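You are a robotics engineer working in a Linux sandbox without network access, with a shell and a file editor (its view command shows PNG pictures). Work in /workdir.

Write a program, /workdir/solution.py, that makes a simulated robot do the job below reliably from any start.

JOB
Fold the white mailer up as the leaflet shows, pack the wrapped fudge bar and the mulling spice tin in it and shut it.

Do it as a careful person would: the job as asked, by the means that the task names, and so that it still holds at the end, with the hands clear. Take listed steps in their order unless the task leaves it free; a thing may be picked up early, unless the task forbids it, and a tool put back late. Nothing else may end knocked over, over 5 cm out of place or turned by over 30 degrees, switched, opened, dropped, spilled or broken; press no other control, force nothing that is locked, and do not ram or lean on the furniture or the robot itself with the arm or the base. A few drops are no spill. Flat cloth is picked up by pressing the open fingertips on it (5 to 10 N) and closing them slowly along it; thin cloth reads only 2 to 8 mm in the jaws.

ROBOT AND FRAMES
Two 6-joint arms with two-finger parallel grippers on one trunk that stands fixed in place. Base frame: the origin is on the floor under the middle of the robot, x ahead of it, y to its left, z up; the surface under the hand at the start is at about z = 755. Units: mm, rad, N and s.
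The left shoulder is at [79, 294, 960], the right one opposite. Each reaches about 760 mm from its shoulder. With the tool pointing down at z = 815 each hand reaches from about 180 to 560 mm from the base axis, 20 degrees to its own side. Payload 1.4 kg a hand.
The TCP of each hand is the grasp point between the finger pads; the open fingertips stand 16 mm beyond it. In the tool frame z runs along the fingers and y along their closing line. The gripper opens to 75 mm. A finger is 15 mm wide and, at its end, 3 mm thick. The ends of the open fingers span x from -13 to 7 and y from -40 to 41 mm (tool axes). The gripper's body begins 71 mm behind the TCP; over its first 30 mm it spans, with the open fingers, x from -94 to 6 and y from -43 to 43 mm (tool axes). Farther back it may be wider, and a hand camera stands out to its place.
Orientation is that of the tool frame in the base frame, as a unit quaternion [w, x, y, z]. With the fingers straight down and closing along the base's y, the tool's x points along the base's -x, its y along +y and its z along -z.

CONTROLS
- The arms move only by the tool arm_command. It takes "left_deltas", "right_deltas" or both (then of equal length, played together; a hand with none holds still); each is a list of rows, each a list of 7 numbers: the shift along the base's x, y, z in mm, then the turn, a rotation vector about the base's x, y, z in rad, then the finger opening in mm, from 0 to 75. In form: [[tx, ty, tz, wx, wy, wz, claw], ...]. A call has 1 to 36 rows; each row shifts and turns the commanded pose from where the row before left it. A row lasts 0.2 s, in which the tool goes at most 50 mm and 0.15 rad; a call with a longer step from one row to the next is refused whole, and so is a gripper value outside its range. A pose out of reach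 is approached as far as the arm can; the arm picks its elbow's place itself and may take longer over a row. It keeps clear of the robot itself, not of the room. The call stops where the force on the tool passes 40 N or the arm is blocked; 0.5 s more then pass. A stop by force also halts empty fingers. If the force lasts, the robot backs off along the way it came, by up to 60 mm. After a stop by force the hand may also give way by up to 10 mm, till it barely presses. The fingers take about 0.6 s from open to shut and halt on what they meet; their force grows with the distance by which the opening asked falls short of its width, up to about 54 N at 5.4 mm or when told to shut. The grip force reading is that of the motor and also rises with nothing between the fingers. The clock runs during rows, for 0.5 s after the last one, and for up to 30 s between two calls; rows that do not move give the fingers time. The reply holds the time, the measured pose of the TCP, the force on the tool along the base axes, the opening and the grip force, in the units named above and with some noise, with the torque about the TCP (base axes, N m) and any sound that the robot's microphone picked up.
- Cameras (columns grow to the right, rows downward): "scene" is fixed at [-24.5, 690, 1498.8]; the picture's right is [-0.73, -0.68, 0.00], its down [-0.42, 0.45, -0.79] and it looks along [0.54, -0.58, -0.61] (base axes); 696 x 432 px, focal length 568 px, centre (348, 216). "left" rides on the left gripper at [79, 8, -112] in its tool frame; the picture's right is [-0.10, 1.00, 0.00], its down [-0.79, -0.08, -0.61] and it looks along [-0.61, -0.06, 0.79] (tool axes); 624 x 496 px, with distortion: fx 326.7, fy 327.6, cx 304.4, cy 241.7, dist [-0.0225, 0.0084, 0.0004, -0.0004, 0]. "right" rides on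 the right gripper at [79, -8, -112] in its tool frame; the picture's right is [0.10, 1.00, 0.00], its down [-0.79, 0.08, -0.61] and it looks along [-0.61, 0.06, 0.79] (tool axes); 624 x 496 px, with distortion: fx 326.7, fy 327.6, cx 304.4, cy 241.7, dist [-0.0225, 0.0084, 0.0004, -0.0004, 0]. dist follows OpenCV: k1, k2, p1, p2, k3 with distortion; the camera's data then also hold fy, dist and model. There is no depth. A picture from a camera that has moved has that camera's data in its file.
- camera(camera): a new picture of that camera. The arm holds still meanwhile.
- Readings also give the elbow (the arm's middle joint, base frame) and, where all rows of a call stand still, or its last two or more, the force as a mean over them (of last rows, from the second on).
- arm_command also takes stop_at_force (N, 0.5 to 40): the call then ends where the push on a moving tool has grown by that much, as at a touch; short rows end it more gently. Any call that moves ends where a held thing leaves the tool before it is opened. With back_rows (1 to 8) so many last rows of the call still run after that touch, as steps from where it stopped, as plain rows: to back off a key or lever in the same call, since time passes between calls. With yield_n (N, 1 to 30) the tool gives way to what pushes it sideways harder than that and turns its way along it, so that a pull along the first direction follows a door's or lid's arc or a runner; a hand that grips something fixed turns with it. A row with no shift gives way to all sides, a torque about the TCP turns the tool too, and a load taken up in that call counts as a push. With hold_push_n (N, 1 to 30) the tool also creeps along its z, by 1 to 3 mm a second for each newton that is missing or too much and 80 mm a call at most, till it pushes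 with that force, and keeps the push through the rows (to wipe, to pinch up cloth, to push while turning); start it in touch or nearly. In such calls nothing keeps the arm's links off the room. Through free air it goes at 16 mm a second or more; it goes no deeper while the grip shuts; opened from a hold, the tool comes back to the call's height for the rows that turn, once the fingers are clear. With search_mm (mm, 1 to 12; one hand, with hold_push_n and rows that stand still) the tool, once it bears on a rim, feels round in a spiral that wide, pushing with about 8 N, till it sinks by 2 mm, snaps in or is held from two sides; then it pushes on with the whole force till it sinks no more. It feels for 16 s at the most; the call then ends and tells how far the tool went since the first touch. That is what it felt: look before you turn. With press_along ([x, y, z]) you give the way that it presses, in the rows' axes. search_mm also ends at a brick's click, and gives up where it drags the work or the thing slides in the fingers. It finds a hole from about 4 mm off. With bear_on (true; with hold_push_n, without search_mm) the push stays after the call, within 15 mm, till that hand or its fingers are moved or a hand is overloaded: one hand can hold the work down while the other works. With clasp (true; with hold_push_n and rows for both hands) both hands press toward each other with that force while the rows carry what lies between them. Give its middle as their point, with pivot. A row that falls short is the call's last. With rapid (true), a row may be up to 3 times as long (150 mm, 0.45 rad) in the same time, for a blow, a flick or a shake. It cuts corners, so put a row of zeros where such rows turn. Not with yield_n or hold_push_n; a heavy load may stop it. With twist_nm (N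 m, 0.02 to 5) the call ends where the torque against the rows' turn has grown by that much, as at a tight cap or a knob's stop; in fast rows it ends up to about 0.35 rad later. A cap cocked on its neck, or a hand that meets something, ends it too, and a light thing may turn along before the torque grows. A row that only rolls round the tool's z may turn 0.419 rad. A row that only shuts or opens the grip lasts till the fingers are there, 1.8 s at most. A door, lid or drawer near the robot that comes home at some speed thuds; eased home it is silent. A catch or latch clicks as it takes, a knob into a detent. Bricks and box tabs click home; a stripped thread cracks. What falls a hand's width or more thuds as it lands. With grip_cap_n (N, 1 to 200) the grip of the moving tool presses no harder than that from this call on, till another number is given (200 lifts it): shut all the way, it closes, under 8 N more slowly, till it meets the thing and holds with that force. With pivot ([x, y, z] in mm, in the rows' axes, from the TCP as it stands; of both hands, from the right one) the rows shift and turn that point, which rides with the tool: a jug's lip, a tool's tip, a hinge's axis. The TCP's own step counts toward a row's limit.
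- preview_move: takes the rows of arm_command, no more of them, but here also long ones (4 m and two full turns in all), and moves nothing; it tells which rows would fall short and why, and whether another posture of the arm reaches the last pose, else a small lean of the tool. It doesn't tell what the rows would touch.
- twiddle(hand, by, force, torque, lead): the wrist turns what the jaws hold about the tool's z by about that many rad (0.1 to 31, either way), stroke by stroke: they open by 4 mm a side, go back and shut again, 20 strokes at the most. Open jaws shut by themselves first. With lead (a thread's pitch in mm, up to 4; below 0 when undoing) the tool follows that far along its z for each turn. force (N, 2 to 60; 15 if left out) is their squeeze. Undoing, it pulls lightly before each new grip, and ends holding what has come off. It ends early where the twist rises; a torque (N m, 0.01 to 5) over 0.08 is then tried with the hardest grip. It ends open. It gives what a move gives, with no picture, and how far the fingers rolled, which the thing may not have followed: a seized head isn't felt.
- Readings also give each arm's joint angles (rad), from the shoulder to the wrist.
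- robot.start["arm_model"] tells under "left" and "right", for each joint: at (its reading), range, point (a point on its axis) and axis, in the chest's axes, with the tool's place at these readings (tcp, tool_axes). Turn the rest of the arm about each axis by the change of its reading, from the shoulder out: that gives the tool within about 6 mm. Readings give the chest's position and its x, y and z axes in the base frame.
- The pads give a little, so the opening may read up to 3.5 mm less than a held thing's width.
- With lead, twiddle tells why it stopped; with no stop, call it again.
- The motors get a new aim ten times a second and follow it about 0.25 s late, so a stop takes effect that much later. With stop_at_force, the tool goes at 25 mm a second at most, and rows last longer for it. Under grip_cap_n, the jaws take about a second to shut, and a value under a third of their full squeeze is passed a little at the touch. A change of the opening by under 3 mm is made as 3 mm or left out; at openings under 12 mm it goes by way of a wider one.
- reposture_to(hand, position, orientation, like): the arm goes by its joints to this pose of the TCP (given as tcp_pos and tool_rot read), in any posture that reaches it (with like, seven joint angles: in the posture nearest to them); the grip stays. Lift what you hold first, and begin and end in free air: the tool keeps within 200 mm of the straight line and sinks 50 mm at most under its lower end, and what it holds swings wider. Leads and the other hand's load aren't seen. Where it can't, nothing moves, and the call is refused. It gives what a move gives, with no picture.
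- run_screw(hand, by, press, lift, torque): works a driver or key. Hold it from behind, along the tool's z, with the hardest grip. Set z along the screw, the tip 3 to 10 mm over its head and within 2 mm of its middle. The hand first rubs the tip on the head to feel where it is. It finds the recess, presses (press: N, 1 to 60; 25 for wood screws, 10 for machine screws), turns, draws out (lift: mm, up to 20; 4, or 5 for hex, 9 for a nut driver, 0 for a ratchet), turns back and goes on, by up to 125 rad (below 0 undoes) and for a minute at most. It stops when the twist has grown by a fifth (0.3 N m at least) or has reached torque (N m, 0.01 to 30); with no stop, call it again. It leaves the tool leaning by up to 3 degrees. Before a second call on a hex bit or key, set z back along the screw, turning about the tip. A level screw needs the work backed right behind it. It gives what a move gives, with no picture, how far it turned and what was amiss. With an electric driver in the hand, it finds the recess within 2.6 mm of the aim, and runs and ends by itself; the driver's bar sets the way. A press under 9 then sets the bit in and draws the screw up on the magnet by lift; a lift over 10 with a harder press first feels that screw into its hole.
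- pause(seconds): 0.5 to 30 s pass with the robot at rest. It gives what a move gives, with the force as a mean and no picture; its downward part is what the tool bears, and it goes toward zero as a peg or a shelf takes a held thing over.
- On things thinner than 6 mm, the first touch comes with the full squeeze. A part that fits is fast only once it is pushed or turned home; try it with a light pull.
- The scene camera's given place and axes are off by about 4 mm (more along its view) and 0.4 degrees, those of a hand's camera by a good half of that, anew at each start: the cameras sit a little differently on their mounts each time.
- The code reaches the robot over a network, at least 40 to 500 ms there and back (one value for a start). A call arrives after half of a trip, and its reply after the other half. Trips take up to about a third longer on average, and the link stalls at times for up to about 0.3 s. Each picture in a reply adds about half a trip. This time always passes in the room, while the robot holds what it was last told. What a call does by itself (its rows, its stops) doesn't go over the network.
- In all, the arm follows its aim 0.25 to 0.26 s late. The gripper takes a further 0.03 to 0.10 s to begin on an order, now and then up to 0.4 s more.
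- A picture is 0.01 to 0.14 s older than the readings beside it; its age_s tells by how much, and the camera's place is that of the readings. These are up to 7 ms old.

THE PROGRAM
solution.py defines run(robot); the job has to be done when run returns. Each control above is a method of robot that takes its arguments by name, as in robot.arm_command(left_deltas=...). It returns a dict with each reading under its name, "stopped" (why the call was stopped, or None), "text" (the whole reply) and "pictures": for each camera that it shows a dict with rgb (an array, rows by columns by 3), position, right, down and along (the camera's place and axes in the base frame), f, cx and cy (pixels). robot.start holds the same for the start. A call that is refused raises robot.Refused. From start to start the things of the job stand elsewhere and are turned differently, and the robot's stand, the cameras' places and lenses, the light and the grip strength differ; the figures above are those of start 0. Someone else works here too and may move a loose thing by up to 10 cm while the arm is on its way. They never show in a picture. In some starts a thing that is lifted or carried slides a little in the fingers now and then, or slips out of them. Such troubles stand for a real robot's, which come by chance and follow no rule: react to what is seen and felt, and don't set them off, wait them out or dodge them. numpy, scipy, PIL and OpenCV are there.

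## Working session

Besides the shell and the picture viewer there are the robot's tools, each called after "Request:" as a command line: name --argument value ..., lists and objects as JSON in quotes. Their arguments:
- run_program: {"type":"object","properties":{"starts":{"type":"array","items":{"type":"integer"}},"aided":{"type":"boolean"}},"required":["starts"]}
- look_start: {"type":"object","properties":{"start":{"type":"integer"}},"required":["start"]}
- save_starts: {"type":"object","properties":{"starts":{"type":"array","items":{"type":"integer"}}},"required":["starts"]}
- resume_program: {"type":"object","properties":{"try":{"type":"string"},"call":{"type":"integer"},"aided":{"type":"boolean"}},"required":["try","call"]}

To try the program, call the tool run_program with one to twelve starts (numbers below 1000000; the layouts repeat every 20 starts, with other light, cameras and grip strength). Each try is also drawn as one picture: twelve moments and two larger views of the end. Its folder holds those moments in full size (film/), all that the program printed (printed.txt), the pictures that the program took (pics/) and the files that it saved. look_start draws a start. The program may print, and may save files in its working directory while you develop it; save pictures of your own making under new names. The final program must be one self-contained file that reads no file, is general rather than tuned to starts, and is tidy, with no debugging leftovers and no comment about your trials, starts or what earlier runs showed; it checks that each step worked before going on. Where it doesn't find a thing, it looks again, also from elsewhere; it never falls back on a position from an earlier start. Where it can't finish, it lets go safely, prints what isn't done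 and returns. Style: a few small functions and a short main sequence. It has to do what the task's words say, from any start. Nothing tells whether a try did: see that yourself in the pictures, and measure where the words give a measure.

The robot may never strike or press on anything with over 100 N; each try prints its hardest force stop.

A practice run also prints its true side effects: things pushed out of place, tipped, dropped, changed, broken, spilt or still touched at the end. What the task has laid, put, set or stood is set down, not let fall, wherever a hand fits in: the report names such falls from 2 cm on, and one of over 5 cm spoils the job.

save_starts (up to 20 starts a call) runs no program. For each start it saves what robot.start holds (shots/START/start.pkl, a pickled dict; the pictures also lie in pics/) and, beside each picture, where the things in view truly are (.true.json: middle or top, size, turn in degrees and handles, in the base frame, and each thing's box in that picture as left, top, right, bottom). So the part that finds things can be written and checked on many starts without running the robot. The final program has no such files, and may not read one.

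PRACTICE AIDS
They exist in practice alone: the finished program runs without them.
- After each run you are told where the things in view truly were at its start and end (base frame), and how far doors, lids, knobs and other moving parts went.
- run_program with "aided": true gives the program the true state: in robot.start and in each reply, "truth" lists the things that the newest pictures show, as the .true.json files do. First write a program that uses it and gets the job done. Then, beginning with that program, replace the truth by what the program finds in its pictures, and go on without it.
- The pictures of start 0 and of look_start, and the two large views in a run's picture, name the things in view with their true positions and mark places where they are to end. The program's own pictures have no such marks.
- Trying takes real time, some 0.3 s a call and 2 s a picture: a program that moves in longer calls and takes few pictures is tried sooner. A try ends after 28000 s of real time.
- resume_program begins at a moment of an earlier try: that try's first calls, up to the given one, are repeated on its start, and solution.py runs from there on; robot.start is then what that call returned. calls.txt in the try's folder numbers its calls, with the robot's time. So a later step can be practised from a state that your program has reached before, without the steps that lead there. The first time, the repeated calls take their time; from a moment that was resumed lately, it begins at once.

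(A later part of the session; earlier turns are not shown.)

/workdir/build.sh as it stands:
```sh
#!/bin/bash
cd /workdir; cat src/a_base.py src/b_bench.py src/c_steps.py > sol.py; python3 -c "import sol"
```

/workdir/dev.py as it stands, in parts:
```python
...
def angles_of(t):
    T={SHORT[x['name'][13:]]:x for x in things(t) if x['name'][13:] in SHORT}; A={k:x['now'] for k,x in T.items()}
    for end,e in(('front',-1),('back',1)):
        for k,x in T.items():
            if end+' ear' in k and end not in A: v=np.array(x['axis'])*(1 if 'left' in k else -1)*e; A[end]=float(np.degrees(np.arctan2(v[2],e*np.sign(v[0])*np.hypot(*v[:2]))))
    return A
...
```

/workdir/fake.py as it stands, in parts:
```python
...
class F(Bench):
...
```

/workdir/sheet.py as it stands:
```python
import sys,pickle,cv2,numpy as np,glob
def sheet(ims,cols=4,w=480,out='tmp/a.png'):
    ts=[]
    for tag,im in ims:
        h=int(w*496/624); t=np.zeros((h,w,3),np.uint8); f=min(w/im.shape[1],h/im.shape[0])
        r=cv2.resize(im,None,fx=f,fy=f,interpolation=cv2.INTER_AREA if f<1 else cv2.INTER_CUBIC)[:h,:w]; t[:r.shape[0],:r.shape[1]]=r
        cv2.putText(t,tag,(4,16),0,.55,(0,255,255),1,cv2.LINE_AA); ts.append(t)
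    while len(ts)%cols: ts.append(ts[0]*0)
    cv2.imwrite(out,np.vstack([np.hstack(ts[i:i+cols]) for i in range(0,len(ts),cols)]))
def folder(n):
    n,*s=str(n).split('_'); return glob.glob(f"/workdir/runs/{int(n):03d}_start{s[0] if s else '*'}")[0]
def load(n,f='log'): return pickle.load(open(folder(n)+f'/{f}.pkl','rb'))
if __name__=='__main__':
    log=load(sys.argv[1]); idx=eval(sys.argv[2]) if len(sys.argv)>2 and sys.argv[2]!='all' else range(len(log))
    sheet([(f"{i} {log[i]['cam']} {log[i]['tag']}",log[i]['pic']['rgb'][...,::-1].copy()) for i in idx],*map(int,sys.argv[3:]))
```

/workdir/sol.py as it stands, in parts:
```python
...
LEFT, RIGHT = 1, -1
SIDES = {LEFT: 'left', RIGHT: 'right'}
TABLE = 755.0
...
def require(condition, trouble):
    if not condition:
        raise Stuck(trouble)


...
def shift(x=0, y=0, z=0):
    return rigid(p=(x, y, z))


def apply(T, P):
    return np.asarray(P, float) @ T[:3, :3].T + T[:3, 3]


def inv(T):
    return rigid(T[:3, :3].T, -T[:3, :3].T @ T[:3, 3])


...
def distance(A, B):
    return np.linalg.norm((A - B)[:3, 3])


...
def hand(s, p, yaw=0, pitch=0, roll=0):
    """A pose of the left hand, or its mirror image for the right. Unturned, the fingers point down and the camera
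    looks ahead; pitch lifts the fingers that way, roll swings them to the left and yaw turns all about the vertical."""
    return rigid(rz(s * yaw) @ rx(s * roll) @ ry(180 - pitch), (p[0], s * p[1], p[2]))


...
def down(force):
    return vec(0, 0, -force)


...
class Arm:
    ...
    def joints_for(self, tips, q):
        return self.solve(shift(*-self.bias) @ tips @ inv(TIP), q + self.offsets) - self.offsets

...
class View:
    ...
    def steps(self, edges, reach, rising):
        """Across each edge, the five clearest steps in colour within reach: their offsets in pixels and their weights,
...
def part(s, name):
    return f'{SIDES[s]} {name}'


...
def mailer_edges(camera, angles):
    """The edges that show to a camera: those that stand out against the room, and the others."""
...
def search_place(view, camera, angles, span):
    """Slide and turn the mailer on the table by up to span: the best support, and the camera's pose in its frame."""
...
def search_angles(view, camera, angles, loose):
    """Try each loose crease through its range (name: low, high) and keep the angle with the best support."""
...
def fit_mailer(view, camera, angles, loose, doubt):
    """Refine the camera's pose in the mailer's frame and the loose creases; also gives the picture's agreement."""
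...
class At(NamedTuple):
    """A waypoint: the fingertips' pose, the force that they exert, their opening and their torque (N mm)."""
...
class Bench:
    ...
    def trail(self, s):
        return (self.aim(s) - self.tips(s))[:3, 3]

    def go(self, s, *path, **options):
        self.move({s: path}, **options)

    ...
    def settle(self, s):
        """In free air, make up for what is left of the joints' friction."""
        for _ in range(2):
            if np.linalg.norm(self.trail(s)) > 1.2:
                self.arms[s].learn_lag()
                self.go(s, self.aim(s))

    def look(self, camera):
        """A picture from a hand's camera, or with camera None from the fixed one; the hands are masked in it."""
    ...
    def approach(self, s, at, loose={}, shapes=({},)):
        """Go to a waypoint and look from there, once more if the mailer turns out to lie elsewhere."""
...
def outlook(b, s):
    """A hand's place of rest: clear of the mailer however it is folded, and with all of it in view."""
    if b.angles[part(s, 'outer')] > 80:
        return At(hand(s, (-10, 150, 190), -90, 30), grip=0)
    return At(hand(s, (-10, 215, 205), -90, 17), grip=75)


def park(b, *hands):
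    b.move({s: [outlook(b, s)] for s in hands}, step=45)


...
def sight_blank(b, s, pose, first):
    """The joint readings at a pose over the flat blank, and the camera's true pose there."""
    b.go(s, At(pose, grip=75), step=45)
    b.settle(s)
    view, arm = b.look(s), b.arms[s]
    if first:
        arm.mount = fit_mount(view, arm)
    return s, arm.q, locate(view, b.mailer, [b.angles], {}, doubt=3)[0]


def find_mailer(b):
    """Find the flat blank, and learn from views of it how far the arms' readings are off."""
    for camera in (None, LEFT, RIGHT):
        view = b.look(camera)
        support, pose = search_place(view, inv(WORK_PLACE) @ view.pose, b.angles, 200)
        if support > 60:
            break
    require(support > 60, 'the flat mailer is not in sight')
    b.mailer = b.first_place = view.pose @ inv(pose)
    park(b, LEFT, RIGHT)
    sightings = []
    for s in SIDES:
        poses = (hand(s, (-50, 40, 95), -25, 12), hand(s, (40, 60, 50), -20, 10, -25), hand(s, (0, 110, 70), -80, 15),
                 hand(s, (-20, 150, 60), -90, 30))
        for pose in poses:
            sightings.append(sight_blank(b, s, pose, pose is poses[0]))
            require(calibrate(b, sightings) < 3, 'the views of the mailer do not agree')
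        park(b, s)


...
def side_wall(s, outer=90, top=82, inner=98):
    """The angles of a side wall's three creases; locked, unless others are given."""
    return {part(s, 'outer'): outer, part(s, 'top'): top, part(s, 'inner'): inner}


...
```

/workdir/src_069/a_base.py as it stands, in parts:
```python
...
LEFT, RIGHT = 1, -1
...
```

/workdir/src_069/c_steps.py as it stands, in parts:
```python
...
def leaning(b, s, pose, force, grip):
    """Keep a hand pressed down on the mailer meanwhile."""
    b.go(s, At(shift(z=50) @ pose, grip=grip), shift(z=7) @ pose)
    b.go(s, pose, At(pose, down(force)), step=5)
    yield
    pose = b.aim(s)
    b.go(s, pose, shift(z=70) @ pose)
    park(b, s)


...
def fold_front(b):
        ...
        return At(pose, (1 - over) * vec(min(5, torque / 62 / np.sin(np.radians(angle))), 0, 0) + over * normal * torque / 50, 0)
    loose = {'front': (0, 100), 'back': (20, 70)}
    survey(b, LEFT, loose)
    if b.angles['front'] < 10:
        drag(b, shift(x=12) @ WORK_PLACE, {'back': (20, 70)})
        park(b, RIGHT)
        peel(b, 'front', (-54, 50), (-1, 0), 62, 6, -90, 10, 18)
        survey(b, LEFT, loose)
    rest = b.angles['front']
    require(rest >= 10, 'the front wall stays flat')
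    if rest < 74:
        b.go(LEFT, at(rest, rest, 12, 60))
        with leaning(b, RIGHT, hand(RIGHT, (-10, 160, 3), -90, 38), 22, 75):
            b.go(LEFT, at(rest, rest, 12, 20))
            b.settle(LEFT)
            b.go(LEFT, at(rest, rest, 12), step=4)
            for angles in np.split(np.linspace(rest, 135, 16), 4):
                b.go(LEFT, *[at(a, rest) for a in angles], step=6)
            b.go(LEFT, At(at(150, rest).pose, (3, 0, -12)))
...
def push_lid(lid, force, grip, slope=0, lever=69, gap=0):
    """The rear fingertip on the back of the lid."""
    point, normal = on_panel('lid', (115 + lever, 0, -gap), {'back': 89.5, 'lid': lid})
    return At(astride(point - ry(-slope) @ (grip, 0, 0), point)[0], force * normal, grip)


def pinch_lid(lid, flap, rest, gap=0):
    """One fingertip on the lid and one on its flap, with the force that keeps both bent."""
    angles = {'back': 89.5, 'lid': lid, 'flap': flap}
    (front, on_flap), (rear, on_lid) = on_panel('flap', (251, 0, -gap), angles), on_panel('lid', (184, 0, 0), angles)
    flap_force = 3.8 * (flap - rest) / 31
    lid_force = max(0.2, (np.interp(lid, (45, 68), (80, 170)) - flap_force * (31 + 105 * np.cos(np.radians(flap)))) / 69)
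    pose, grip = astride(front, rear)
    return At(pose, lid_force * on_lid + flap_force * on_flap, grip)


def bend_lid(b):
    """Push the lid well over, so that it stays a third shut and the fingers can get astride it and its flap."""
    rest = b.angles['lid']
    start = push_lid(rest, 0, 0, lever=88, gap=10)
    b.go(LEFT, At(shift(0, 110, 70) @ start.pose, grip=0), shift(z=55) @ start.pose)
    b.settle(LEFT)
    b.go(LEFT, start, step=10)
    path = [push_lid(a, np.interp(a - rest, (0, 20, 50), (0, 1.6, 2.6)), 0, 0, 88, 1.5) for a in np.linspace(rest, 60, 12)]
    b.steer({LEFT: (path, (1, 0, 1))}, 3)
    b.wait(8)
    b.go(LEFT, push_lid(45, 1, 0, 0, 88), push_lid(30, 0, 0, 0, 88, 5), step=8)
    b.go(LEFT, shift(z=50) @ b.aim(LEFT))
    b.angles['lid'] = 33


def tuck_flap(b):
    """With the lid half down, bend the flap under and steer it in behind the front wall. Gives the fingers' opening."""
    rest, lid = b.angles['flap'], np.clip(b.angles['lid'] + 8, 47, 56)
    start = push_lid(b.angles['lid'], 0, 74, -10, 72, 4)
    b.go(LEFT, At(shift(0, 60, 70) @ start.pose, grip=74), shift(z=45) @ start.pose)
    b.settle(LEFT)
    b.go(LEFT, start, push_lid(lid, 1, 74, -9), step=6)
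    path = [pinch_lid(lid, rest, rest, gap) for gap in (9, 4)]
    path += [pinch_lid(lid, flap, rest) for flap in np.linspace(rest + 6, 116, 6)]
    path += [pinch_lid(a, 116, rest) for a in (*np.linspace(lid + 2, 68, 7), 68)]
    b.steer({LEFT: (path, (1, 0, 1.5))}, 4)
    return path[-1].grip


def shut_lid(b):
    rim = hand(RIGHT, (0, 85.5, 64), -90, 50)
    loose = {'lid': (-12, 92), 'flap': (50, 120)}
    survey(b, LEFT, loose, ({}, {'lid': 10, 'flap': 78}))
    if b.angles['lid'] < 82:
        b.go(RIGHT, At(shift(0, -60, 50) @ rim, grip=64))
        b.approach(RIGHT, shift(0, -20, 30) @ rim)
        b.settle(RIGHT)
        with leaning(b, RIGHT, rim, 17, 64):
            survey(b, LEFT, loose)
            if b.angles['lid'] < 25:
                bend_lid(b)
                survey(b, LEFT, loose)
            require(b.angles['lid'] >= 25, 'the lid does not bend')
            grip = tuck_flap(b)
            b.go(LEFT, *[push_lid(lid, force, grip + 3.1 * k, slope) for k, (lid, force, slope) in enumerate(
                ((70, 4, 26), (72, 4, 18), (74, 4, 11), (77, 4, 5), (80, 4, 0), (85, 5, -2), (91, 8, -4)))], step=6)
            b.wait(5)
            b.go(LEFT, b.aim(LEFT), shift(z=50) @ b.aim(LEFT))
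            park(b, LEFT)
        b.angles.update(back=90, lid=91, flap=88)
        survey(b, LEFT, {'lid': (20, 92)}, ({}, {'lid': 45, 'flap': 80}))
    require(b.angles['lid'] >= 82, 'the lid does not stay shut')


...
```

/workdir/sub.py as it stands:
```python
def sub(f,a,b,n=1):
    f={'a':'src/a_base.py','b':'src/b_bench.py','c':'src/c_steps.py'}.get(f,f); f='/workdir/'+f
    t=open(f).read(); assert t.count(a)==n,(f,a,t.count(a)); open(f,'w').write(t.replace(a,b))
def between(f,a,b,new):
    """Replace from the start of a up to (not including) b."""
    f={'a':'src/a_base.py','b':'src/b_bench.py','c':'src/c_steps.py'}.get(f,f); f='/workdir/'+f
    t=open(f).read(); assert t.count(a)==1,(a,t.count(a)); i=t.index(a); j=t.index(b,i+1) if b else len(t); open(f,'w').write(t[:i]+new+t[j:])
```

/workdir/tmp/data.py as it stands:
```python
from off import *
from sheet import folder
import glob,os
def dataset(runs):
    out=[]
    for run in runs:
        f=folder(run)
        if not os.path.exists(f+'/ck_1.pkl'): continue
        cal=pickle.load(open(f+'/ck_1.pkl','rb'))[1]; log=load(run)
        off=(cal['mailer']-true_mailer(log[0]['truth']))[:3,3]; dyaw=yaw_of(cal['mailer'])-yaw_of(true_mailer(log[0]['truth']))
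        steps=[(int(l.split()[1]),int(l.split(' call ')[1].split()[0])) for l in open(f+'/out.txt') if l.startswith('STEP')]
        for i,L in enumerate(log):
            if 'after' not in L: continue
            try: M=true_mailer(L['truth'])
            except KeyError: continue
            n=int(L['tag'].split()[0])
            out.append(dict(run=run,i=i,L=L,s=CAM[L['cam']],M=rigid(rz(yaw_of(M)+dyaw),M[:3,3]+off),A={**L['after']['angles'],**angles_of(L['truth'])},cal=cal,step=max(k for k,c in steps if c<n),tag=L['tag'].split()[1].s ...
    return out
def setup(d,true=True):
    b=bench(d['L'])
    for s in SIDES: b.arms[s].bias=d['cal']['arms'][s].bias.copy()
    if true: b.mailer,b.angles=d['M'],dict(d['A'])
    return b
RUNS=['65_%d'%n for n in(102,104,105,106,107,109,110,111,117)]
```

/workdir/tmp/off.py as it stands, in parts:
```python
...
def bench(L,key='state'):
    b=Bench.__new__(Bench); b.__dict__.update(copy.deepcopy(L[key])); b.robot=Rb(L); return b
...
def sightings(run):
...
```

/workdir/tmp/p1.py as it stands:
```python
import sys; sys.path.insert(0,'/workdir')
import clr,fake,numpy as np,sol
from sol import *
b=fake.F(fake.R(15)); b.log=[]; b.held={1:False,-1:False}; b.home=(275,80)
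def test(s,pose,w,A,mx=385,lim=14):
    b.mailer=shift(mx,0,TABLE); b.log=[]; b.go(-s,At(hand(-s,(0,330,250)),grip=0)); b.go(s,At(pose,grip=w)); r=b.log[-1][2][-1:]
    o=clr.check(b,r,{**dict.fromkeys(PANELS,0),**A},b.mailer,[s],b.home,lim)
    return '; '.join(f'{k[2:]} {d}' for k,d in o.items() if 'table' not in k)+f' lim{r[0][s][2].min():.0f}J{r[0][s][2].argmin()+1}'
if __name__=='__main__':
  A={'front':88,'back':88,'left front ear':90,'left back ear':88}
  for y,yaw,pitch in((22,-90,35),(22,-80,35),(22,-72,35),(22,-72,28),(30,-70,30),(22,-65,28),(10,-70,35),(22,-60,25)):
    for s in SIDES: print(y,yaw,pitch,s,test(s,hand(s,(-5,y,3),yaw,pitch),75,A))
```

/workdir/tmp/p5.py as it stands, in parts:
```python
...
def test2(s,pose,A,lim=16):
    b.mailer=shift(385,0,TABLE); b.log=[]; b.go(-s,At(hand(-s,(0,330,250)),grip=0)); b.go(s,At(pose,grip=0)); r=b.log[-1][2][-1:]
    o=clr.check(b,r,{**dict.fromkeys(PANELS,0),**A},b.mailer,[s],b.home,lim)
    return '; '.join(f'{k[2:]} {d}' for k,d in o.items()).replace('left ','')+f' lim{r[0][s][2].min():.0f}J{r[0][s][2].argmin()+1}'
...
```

View /workdir/tmp/a.png

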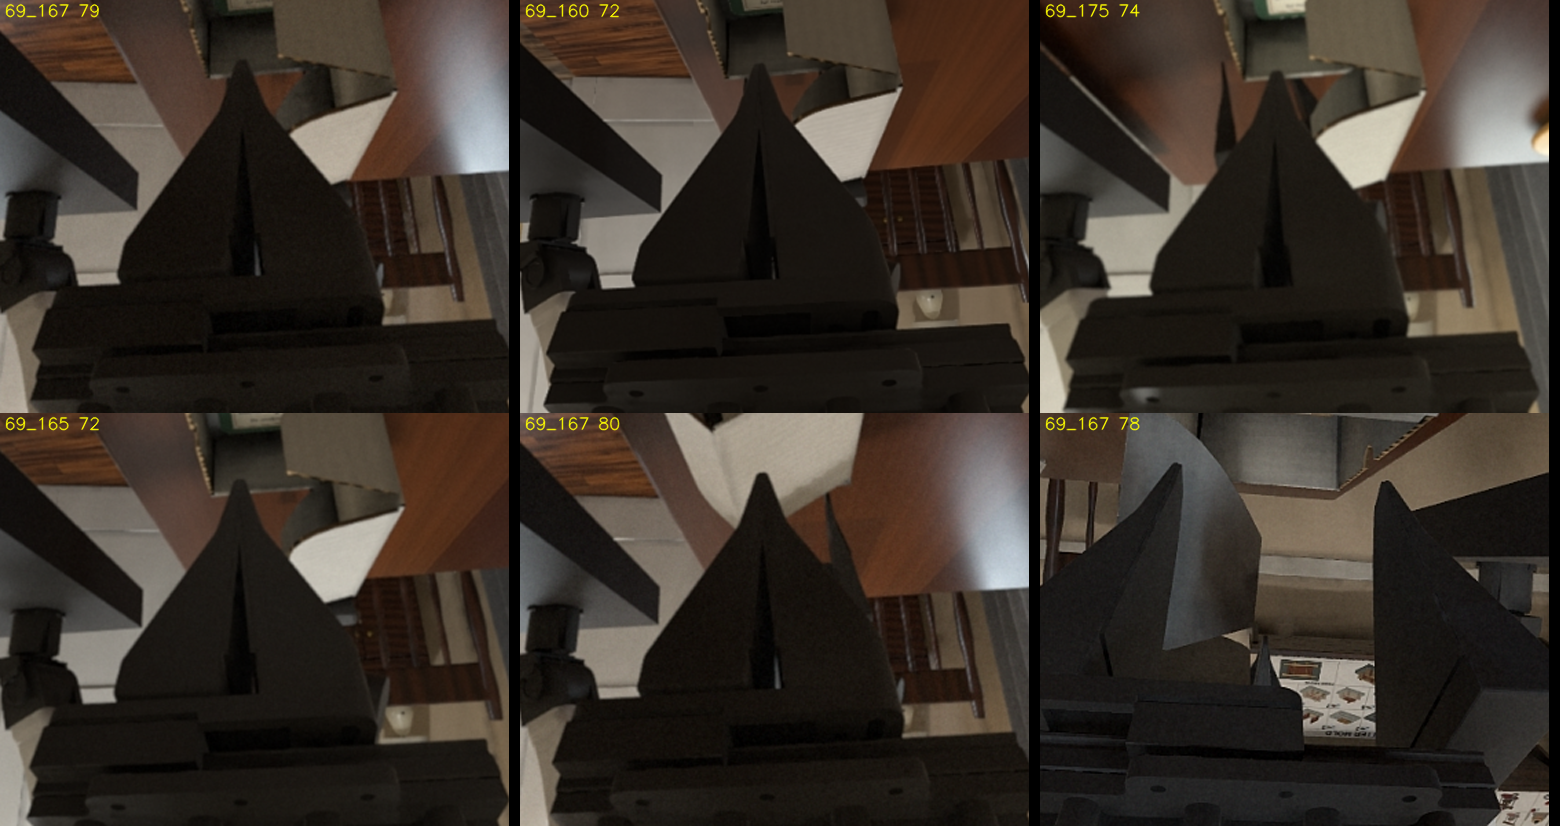

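```bash
cd /workdir/tmp && cat off.py; cat p5.py | head -30; cat > e16.py <<'E'
from data import *
import sol,sys,time,glob
from multiprocessing import Pool
R=[f[-12:-9].lstrip('0')+'_'+f.split('start')[1] for f in sorted(glob.glob('/workdir/runs/06[89]_start*'))]+['67_%d'%n for n in(105,113,132,139,136,120)]
def shapes_of(d):
    st=d['L']['state']['angles']; loose=d['L']['loose']; s=d['s']; t=d['tag']
    ears=[k for k in loose if 'ear' in k]
    if t.startswith('fold_ear'):
        if not ears: return None
        if len(ears)>1: return [({k:v for k,v in loose.items() if k==e or k not in ears},({e:89},{e:20}),{o:d['A'][o] for o in ears if o!=e}) for e in ears]
        return [(loose,({ears[0]:89},{ears[0]:20}),{})]
    if t=='fold_back': return [(loose,({},{'back':50}),{})] if ears else None
    if t=='lock_side' and part(s,'outer') in loose: return [(loose,(side_wall(s,0,0,0),side_wall(s,51,45,66)),{})]
    if t=='shut_lid' and loose: return [({'lid':(20,92)},({'lid':91,'flap':88,'back':90},{'lid':45,'flap':80}),{})]*(st['lid']>20)+[(loose,({},{'lid':10,'flap':78}),{})]*('flap' in loose)
    if t in('fold_wing','fold_flap','fold_front') and loose: return [(loose,({},),{})]
D=[(d,c) for d in dataset(R) for c in shapes_of(d) or []]
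def feats(view,camera,angles):
    o=[]
    for E in mailer_edges(camera,angles):
        if not len(E): o+=[0,0,0]; continue
        E=apply(inv(camera),E); offset,weight,iv=view.steps(E,4,0.7); near=np.abs(offset)<np.clip(200/E[:,:1,2],1.3,3.5)
        o+=[iv.sum(),np.any(near&(weight>0.15),1).sum(),(near*weight).max(1).sum()]
    return o
def one(k):
    d,(loose,shapes,fix)=D[k]; b=bench(d['L']); view=b.look(d['s']); guess=inv(b.mailer)@view.pose; out=[]
    for span in (0,32):
        for sh in shapes:
            angles={**b.angles,**fix,**sh}; camera=search_place(view,guess,angles,span)[1] if span else guess
            f=fit_mailer(view,camera,angles,loose,1); g=fit_mailer(view,f[0],search_angles(view,f[0],angles,loose),loose,1)
            out+=[(span,x[0],x[1],x[2],feats(view,x[0],x[1])) for x in(f,g)]
    return dict(run=d['run'],i=d['i'],tag=d['tag'],loose=loose,T=angles_of(d['L']['truth']),fits=out,cam=inv(d['M'])@view.pose)
if __name__=='__main__':
    print(len(D),flush=True)
    with Pool(2) as p: pickle.dump(p.map(one,range(len(D)),4),open('e16.pkl','wb'))
E
OMP_NUM_THREADS=1 nohup python3 e16.py > e16.txt 2>&1 &
sleep 45; cat e16.txt
```

```text
import sys,pickle,copy; sys.path.insert(0,'/workdir')
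import sol
from sol import *
from sheet import load
from dev import things,angles_of
np.set_printoptions(precision=1,suppress=True,linewidth=200)
class Rb:
    def __init__(s,L): s.L=L
    def camera(s,camera): return {'pictures':{camera:s.L['pic']}}
def bench(L,key='state'):
    b=Bench.__new__(Bench); b.__dict__.update(copy.deepcopy(L[key])); b.robot=Rb(L); return b
CAM={'left':1,'right':-1,'scene':None}
def true_mailer(t):
    T={x['name']:x for x in things(t)}; m=T['white mailer']; yaw=m['yaw']+90
    ax=[x['axis'] for k,x in T.items() if k.endswith('outer wall')]
    if ax: a=np.array(ax[0]); yaw=np.degrees(np.arctan(a[1]/a[0]))
    return rigid(rz(yaw),(*m['centre'][:2],TABLE))
def sightings(run):
    out=[]; log=load(run); fin=log[-1]['state']
    for i,L in enumerate(log):
        s=CAM[L['cam']]
        if not s or 'spot' in L and 'after' not in L: continue
        b=bench(L,'after' if 'after' in L else 'state'); b.arms[s].mount=fin['arms'][s].mount
        if 'after' not in L: b.mailer=log[9]['state']['mailer']; b.arms[s].offsets=fin['arms'][s].offsets
        v=b.look(s); cam,_,m,c=fit_mailer(v,inv(b.mailer)@v.pose,b.angles,{},vec(8,8,8,3,3,3),(12,8,5,3,2))
        try: out.append(dict(i=i,s=s,q=b.arms[s].q,cam=cam,M=true_mailer(L['truth']),m=m,c=c,arm=b.arms[s],tag=L['tag']))
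        except KeyError: pass
    return out
import sys; sys.path.insert(0,'/workdir'); sys.path.insert(0,'/workdir/tmp')
from p1 import *
def test2(s,pose,A,lim=16):
    b.mailer=shift(385,0,TABLE); b.log=[]; b.go(-s,At(hand(-s,(0,330,250)),grip=0)); b.go(s,At(pose,grip=0)); r=b.log[-1][2][-1:]
    o=clr.check(b,r,{**dict.fromkeys(PANELS,0),**A},b.mailer,[s],b.home,lim)
    return '; '.join(f'{k[2:]} {d}' for k,d in o.items()).replace('left ','')+f' lim{r[0][s][2].min():.0f}J{r[0][s][2].argmin()+1}'
s=1;end=1;name='left back ear'
def at(angle,gap,pitch,roll,A,h=80,off=None):
    lever = np.interp(angle, (0, 45), (43, 34))
    point, normal = on_panel(name, (end * h, s * (85.3 + lever), -gap), {**A, name: angle})
    point += (end * np.interp(angle, (0, 60, 110, 160), (off or 11 + 3 * end, 2, 0, -2.5)), s * np.interp(angle, (0, 60, 120, 160), (0, 5, 5, 1)), 0)
    return shift(*point) @ hand(s, (0, 0, 0), -90, pitch, roll)
if __name__=='__main__':
  for pitch0,roll0,h in((46,24,80),(56,24,80),(60,24,88),(60,15,88),(64,15,92),(64,5,92),(46,38,80),(54,34,84)):
    print(pitch0,roll0,h)
    for angle,gap in((-15,9),(0,0),(15,0),(30,0)):
        A={'front':88,'back':88,'left wing':2,name:angle}
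        p=at(angle,gap,pitch0,roll0,A,h); print('   ',angle,p[:3,3].round(),test2(1,p,A))
  print('old')
  for angle in(30,45,60,90,120,149):
        A={'front':88,'back':88,'left wing':2,name:angle}
        p=at(angle,0,np.interp(angle, (0, 60), (46, 43)),np.interp(angle, (10, 60), (24, 18)),A); print('   ',angle,p[:3,3].round(),test2(1,p,A))
Traceback (most recent call last):
  File "/workdir/tmp/e16.py", line 16, in <module>
    D=[(d,c) for d in dataset(R) for c in shapes_of(d) or []]
                                          ~~~~~~~~~^^^
  File "/workdir/tmp/e16.py", line 14, in shapes_of
    if t=='shut_lid' and loose: return [({'lid':(20,92)},({'lid':91,'flap':88,'back':90},{'lid':45,'flap':80}),{})]*(st['lid']>20)+[(loose,({},{'lid':10,'flap':78}),{})]*('flap' in loose)
                                       ~~~~~~~~~~~~~~~~~~~~~~~~~~~~~~~~~~~~~~~~~~~~~~~~~~~~~~~~~~~~~~~~~~~~~~~~~~~~^^~~~~~~~~~~~~~
TypeError: can't multiply sequence by non-int of type 'numpy.bool'
```

```bash
cd /workdir/tmp && sed -i "s/\*(st\['lid'\]>20)/*int(st['lid']>20)/" e16.py && (OMP_NUM_THREADS=1 nohup python3 e16.py > e16.txt 2>&1 &) ; cat > p6.py <<'E'
from p5 import *
A={'front':89,'back':90,**side_wall(1),**side_wall(-1),'left wing':91,'right wing':91,'flap':78,**{part(s,e+' ear'):90 for s in SIDES for e in('front','back')}}
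for p in(50,58,62,66,70,74):
    print(p,test2(-1,hand(RIGHT,(0,85,64),-90,p),A,30))
    pose=hand(RIGHT,(0,85,64),-90,p); b.log=[]; b.go(-1,At(pose,down(17),64)); r=b.log[-1][2][-1]; print('   lim',r[-1][2].round(), np.degrees(b.arms[-1].loaded-b.arms[-1].wanted).round(1))
E
OMP_NUM_THREADS=1 python3 p6.py; cat ../clr.py | head -50; cat e16.txt
```

```text
50 fin+1/flap 18; fin+1/right back ear 29; fin+1/right wing 7; fin+1/right outer 25; fin+1/right top 26; fin-1/flap 17; fin-1/right front ear 29; fin-1/right wing 7; fin-1/right outer 25; fin-1/right top 26; body/lid 23; body/flap 21; body/right wing 27 lim41J5
   lim [155.  91.  51.  66.  51.  55.] [ 0.  4.  3.  6.  9. -0.]
58 fin+1/right back ear 29; fin+1/right wing 13; fin+1/right outer 25; fin+1/right top 26; fin-1/right front ear 29; fin-1/right wing 13; fin-1/right outer 25; fin-1/right top 26 lim33J5
   lim [158.  90.  48.  72.  44.  55.] [ 0.  4.  3.  6. 11. -0.]
62 fin+1/right front ear 30; fin+1/right back ear 29; fin+1/right wing 15; fin+1/right outer 25; fin+1/right top 26; fin-1/right front ear 29; fin-1/right wing 15; fin-1/right outer 25; fin-1/right top 26; cam/table 29 lim29J5
   lim [159.  89.  47.  76.  41.  55.] [ 0.  4.  3.  6. 12. -0.]
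66 fin+1/right front ear 29; fin+1/right back ear 29; fin+1/right wing 18; fin+1/right outer 25; fin+1/right top 26; fin-1/right front ear 28; fin-1/right back ear 30; fin-1/right wing 18; fin-1/right outer 25; fin-1/right top 26; cam/table 18 lim25J5
   lim [160.  88.  45.  80.  37.  56.] [ 0.  4.  3.  6. 12. -0.]
70 fin+1/right front ear 29; fin+1/right back ear 28; fin+1/right wing 21; fin+1/right outer 25; fin+1/right top 25; fin-1/right front ear 28; fin-1/right back ear 29; fin-1/right wing 21; fin-1/right outer 25; fin-1/right top 25; cam/table 7 lim21J5
   lim [159.  86.  44.  85.  34.  57.] [ 0.  4.  3.  6. 13. -0.]
74 fin+1/right front ear 29; fin+1/right back ear 28; fin+1/right wing 24; fin+1/right outer 25; fin+1/right top 25; fin-1/right front ear 28; fin-1/right back ear 29; fin-1/right wing 24; fin-1/right outer 25; fin-1/right top 25; cam/table -5 lim17J5
   lim [158.  84.  43.  85.  30.  59.] [ 0.  4.  2.  6. 13. -0.]
"""Clearances of whole arms in the dry run (development only)."""
import sys; sys.path.insert(0,'/workdir')
import numpy as np, sol, fake
from sol import *
from scipy.spatial import ConvexHull
def tube(a,b,r):
    z=unit(b-a); x=unit(np.cross(z,(.3,.5,.8))); y=np.cross(z,x)
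    return np.array([p+r*(x*np.cos(t)+y*np.sin(t)) for t in np.arange(10)*np.pi/5 for p in(a,b)])
def box(c,s): return np.array([(x,y,z) for x in(-1,1) for y in(-1,1) for z in(-1,1)])*np.array(s)/2+c
def parts(arm,q,w):
    T,P,A=arm.chain(q); d={}
    for s in(1,-1):
        d[f'tip{s:+d}']=FINGER_PARTS[0]*(1,s,1)+(0,s*w/2,0); d[f'fin{s:+d}']=FINGER_PARTS[1]*(1,s,1)+(0,s*w/2,0)
    d['body']=box((-44,0,-86),(100,86,30)); d['motor']=tube(vec(-44,0,-100),vec(-44,0,-200),34)
    d['cam']=apply(arm.mount,box((8,0,-10),(46,46,28))); d['bracket']=box((30,0,-125),(90,30,20))
    d={k:apply(T,v) for k,v in d.items()}
    c=apply(T,(-44,0,-166)); out=unit(P[4]-c)
    d['J5']=tube(c+30*out,c+98*out,31); d['J4']=np.vstack([tube(P[3]-38*A[3],P[3]+38*A[3],33),tube(c+40*out,c+60*out,31)])
    d['fore']=tube(P[2],P[3],35)
    return d
def fill(outline,sp=5):
    o=np.array(outline,float); g=np.stack(np.meshgrid(*[np.arange(a,b,sp) for a,b in zip(o.min(0),o.max(0))]),-1).reshape(-1,2)
    e=edges_around(outline+outline[:1],3)[:,0,:2]; P=np.vstack([g[inside(outline,g)],e,o]); return np.c_[P,np.full(len(P),1.5)]
CLOUD={n:fill(p[3]) for n,p in PANELS.items()}
def eq(h): return ConvexHull(h).equations
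def dist(e,P): return (P@e[:,:3].T+e[:,3]).max(1).min()
def surf(h):
    w=np.array([(a,b,4-a-b) for a in range(5) for b in range(5-a)])/4
    return np.einsum('kj,sjd->skd',w,h[ConvexHull(h).simplices]).reshape(-1,3)
def stand(M):
    x,y=M[:2]; return np.array([(x+318+a,y+220+b,TABLE+z) for a,z in((0,0),(136,265),(193,0)) for b in(-210,210)])
def check(b,rec,A,M,ss,home,lim=6,only=None):
    out={}; E=eq(stand(home)); plate=eq(box((-40,0,TABLE+80),(400,890,46))); pp=panel_poses(A)
    cl={n:apply(M@pp[n],CLOUD[n]) for n in PANELS}; cl={n:P for n,P in cl.items() if P[:,2].max()>TABLE+4}
    def note(k,d,l):
        if d<l and (not only or any(o in k for o in only)): out[k]=min(out.get(k,999),round(d))
    for r in rec[::2]+rec[-1:]:
        ps={s:parts(b.arms[s],r[s][3],r[s][1]) for s in SIDES}
        for s in ss:
            for k,h in ps[s].items():
                H='LR'[s<0]+' '+k; note(H+'/stand',dist(E,h),25); note(H+'/robot',dist(plate,h),15)
                if k[:3]=='tip': continue
                note(H+'/table',h[:,2].min()-TABLE,lim); e=eq(h)
                for n,P in cl.items(): note(f'{H}/{n}',dist(e,P)-1.5,lim)
                for j,g in ps[-s].items():
                    if np.linalg.norm(g.mean(0)-h.mean(0))<200: note(f'{H}/other {j}',dist(e,surf(g)),20)
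    return out
if __name__=='__main__':
    only=sys.argv[1].split()
    for n in map(int,sys.argv[2:]):
```

```bash
cd /workdir && python3 - <<'E'
from sub import *
sub('c','''    b.go(s, pose, At(pose, down(force)), step=5)
    yield
''','''    b.go(s, pose, At(pose, down(force)), step=5)
    require(np.linalg.norm(b.trail(s)) < 25, f'the {SIDES[s]} hand has slipped off the mailer')
    yield
''')
sub('c','''def pinch_lid(lid, flap, rest, gap=0):
    """One fingertip on the lid and one on its flap, with the force that keeps both bent."""''','''def pinch_lid(lid, flap, rest, gap=0):
    """One fingertip on the lid and one on its flap, with the force that keeps both bent from their angles at rest."""''')
sub('c','''    flap_force = 3.8 * (flap - rest) / 31
    lid_force = max(0.2, (np.interp(lid, (45, 68), (80, 170)) - flap_force * (31 + 105 * np.cos(np.radians(flap)))) / 69)
''','''    flap_force, torque = 3.8 * (flap - rest['flap']) / 31, 35 + 3.9 * (lid - rest['lid'])
    lid_force = max(0.2, (torque - flap_force * (31 + 105 * np.cos(np.radians(flap)))) / 69)
''')
sub('c','''    rest, lid = b.angles['flap'], np.clip(b.angles['lid'] + 8, 47, 56)
    start = push_lid(b.angles['lid'], 0, 74, -10, 72, 4)
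''','''    rest = b.angles
    start, lid = push_lid(rest['lid'], 0, 74, -10, 72, 4), np.clip(rest['lid'] + 8, 47, 51)
''')
sub('c','''    b.go(LEFT, start, push_lid(lid, 1, 74, -9), step=6)
    path = [pinch_lid(lid, rest, rest, gap) for gap in (9, 4)]
    path += [pinch_lid(lid, flap, rest) for flap in np.linspace(rest + 6, 116, 6)]
''','''    b.go(LEFT, start, push_lid(lid, np.clip((lid - rest['lid']) / 12, 0, 1), 74, -9), step=6)
    path = [pinch_lid(lid, rest['flap'], rest, gap) for gap in (9, 4)]
    path += [pinch_lid(lid, flap, rest) for flap in np.linspace(rest['flap'] + 6, 116, 6)]
''')
sub('c','np.linspace(rest, 60, 12)]','np.linspace(rest, 57, 12)]')
sub('c',"rim = hand(RIGHT, (0, 85.5, 64), -90, 50)","rim = hand(RIGHT, (0, 84.5, 64), -90, 61)")
sub('c',"b.approach(RIGHT, shift(0, -20, 30) @ rim)","b.approach(RIGHT, hand(RIGHT, (0, 105, 94), -90, 52))\n        b.go(RIGHT, shift(0, -8, 30) @ rim)")
sub('b','''        for pose in poses:
            sightings.append''','''        for pose in filter(partial(b.reaches, s), poses):
            sightings.append''')
sub('b','''    def go(self, s, *path, **options):''','''    def reaches(self, s, pose):
        with suppress(Stuck):
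            self.arms[s].joints_for(shift(12, -s * 12) @ self.mailer @ pose, self.arms[s].q)
            return True
        return False

    def go(self, s, *path, **options):''')
E
grep -n "R tips\|leaning" -c src/c_steps.py; python3 - <<'E'
import sys; sys.path.insert(0,'/workdir')
import sheet,numpy as np,glob
for f in sorted(glob.glob('/workdir/runs/06[89]_start*')):
    run=f[-12:-9].lstrip('0')+'_'+f.split('start')[1]
    C=sheet.load(run,'calls'); o=[]
    for i,c in enumerate(C):
        if c['at'].startswith('leaning') and C[i-1]['at'].startswith('leaning') and c['push'][-1][0][2]<-5: o.append(np.linalg.norm((c['aim'][-1]-c['tips'][-1])[:3,3]).round())
    print(run,*o,end='; ')
E
cat tmp/e16.txt
```

```text
5
68_141 5.0 7.0 7.0 4.0; 68_143 4.0 7.0 7.0 4.0; 68_144 4.0 5.0 7.0 6.0; 68_146 7.0 12.0 10.0 3.0; 68_148 6.0 13.0 14.0 11.0 5.0; 68_150 6.0 7.0 7.0; 68_151 7.0 11.0 11.0 7.0; 68_154 6.0 7.0 6.0 3.0; 68_156 4.0 7.0 6.0 3.0; 68_157 6.0 6.0 10.0 9.0 4.0; 69_150 5.0 6.0 4.0 4.0; 69_160 7.0 10.0 8.0 4.0 10.0; 69_162 5.0 5.0 7.0; 69_165 6.0 7.0 7.0 5.0; 69_167 5.0 6.0 5.0 3.0 4.0 5.0 5.0; 69_169 4.0 7.0 9.0 3.0; 69_172 5.0 10.0 9.0 4.0; 69_173 8.0 11.0 10.0 6.0; 69_175 6.0 11.0 11.0 79.0 3.0; 69_178 6.0 9.0 8.0; 800
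```

```bash
cd /workdir && ./build.sh && cd tmp && cat > r5.py <<'E'
import sys; sys.path.insert(0,'/workdir')
import fake,sol,numpy as np
from sol import *
for x,y in((425,130),(425,80),(425,30),(375,130),(275,-70),(500,190),(200,-70),(275,80)):
    b=fake.F(fake.R(10)); b.log=[]; b.held={1:False,-1:False}; b.mailer=shift(x,y,TABLE); o=[]
    for s in SIDES:
        try: park(b,s)
        except Stuck as e: o.append(str(e))
        for pose in (hand(s, (-50, 40, 95), -25, 12), hand(s, (40, 60, 50), -20, 10, -25), hand(s, (0, 110, 70), -80, 15),hand(s, (-20, 150, 60), -90, 30)):
            m=[k for k in range(-40,100,10) if b.reaches(s,shift(k*.7,-s*k*.7)@pose)]; o.append(max(m) if m else None)
    print(x,y,o)
E
OMP_NUM_THREADS=1 python3 r5.py
```

```text
425 130 [90, 90, 90, 90, -10, -10, 30, 90]
425 80 [90, 80, 90, 90, 30, 10, 60, 90]
425 30 [90, 60, 90, 90, 70, 40, 90, 90]
375 130 [90, 90, 90, 90, 30, 30, 70, 90]
275 -70 [90, 90, 90, 90, 90, 90, 90, 90]
500 190 [90, -10, 90, 90, 'the right hand cannot reach [477. -49. 977.]', None, None, None, 20]
200 -70 [90, 90, 90, 90, 90, 90, 90, 90]
275 80 [90, 90, 90, 90, 90, 90, 90, 90]
```

```bash
cd /workdir && python3 - <<'E'
from sub import *
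sub('b','''    def reaches(self, s, pose):
        with suppress(Stuck):
            self.arms[s].joints_for(shift(12, -s * 12) @ self.mailer @ pose, self.arms[s].q)
            return True
        return False
''','''    def within_reach(self, s, pose):
        """A pose to look from, drawn as far toward the arm's shoulder as it has to be."""
        for _ in range(10):
            with suppress(Stuck):
                self.arms[s].joints_for(shift(12, -s * 12) @ self.mailer @ pose, self.arms[s].q)
                break
            pose = shift(-10, s * 12) @ pose
        return pose
''')
sub('b','for pose in filter(partial(b.reaches, s), poses):','for pose in poses:')
sub('b','    b.go(s, At(pose, grip=75), step=45)\n    b.settle(s)','    b.go(s, At(b.within_reach(s, pose), grip=75), step=45)\n    b.settle(s)')
sub('b','return At(hand(s, (-10, 215, 205), -90, 17), grip=75)','return At(b.within_reach(s, hand(s, (-10, 215, 205), -90, 17)), grip=75)')
E
./build.sh; cd tmp; cat > r5.py <<'E'
import sys; sys.path.insert(0,'/workdir')
import fake,sol,numpy as np
from sol import *
np.set_printoptions(precision=0,suppress=True)
for x,y in((425,130),(425,80),(500,190),(520,130),(425,230),(200,-70),(275,-170),(180,80)):
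    b=fake.F(fake.R(10)); b.log=[]; b.held={1:False,-1:False}; b.mailer=shift(x,y,TABLE); o=[]
    try:
      for s in SIDES:
        park(b,s)
        for pose in (hand(s, (-50, 40, 95), -25, 12), hand(s, (40, 60, 50), -20, 10, -25), hand(s, (0, 110, 70), -80, 15),hand(s, (-20, 150, 60), -90, 30)):
            p=b.within_reach(s,pose); o.append(round(distance(p,pose))); b.go(s,p)
        park(b,s)
      for s in SIDES: b.go(s,shift(z=60)@hand(s, (-15, 170, 3), -90, 22),hand(s, (-15, 170, 3), -90, 22))
    except Stuck as e: o.append(str(e))
    print(x,y,o)
E
OMP_NUM_THREADS=1 python3 r5.py; cat e16.txt; ls -la e16.pkl
```

```text
425 130 [0, 0, 0, 0, 16, 16, 0, 0]
425 80 [0, 0, 0, 0, 0, 0, 0, 0]
500 190 [0, 16, 0, 0, 109, 109, 78, 0]
520 130 [0, 47, 0, 0, 78, 109, 47, 0]
425 230 [0, 0, 0, 0, 94, 78, 47, 0]
200 -70 [0, 0, 0, 0, 0, 0, 0, 0]
275 -170 [0, 0, 0, 0, 0, 0, 0, 0]
180 80 [0, 0, 0, 0, 0, 0, 0, 0]
800ls: cannot access 'e16.pkl': No such file or directory
```

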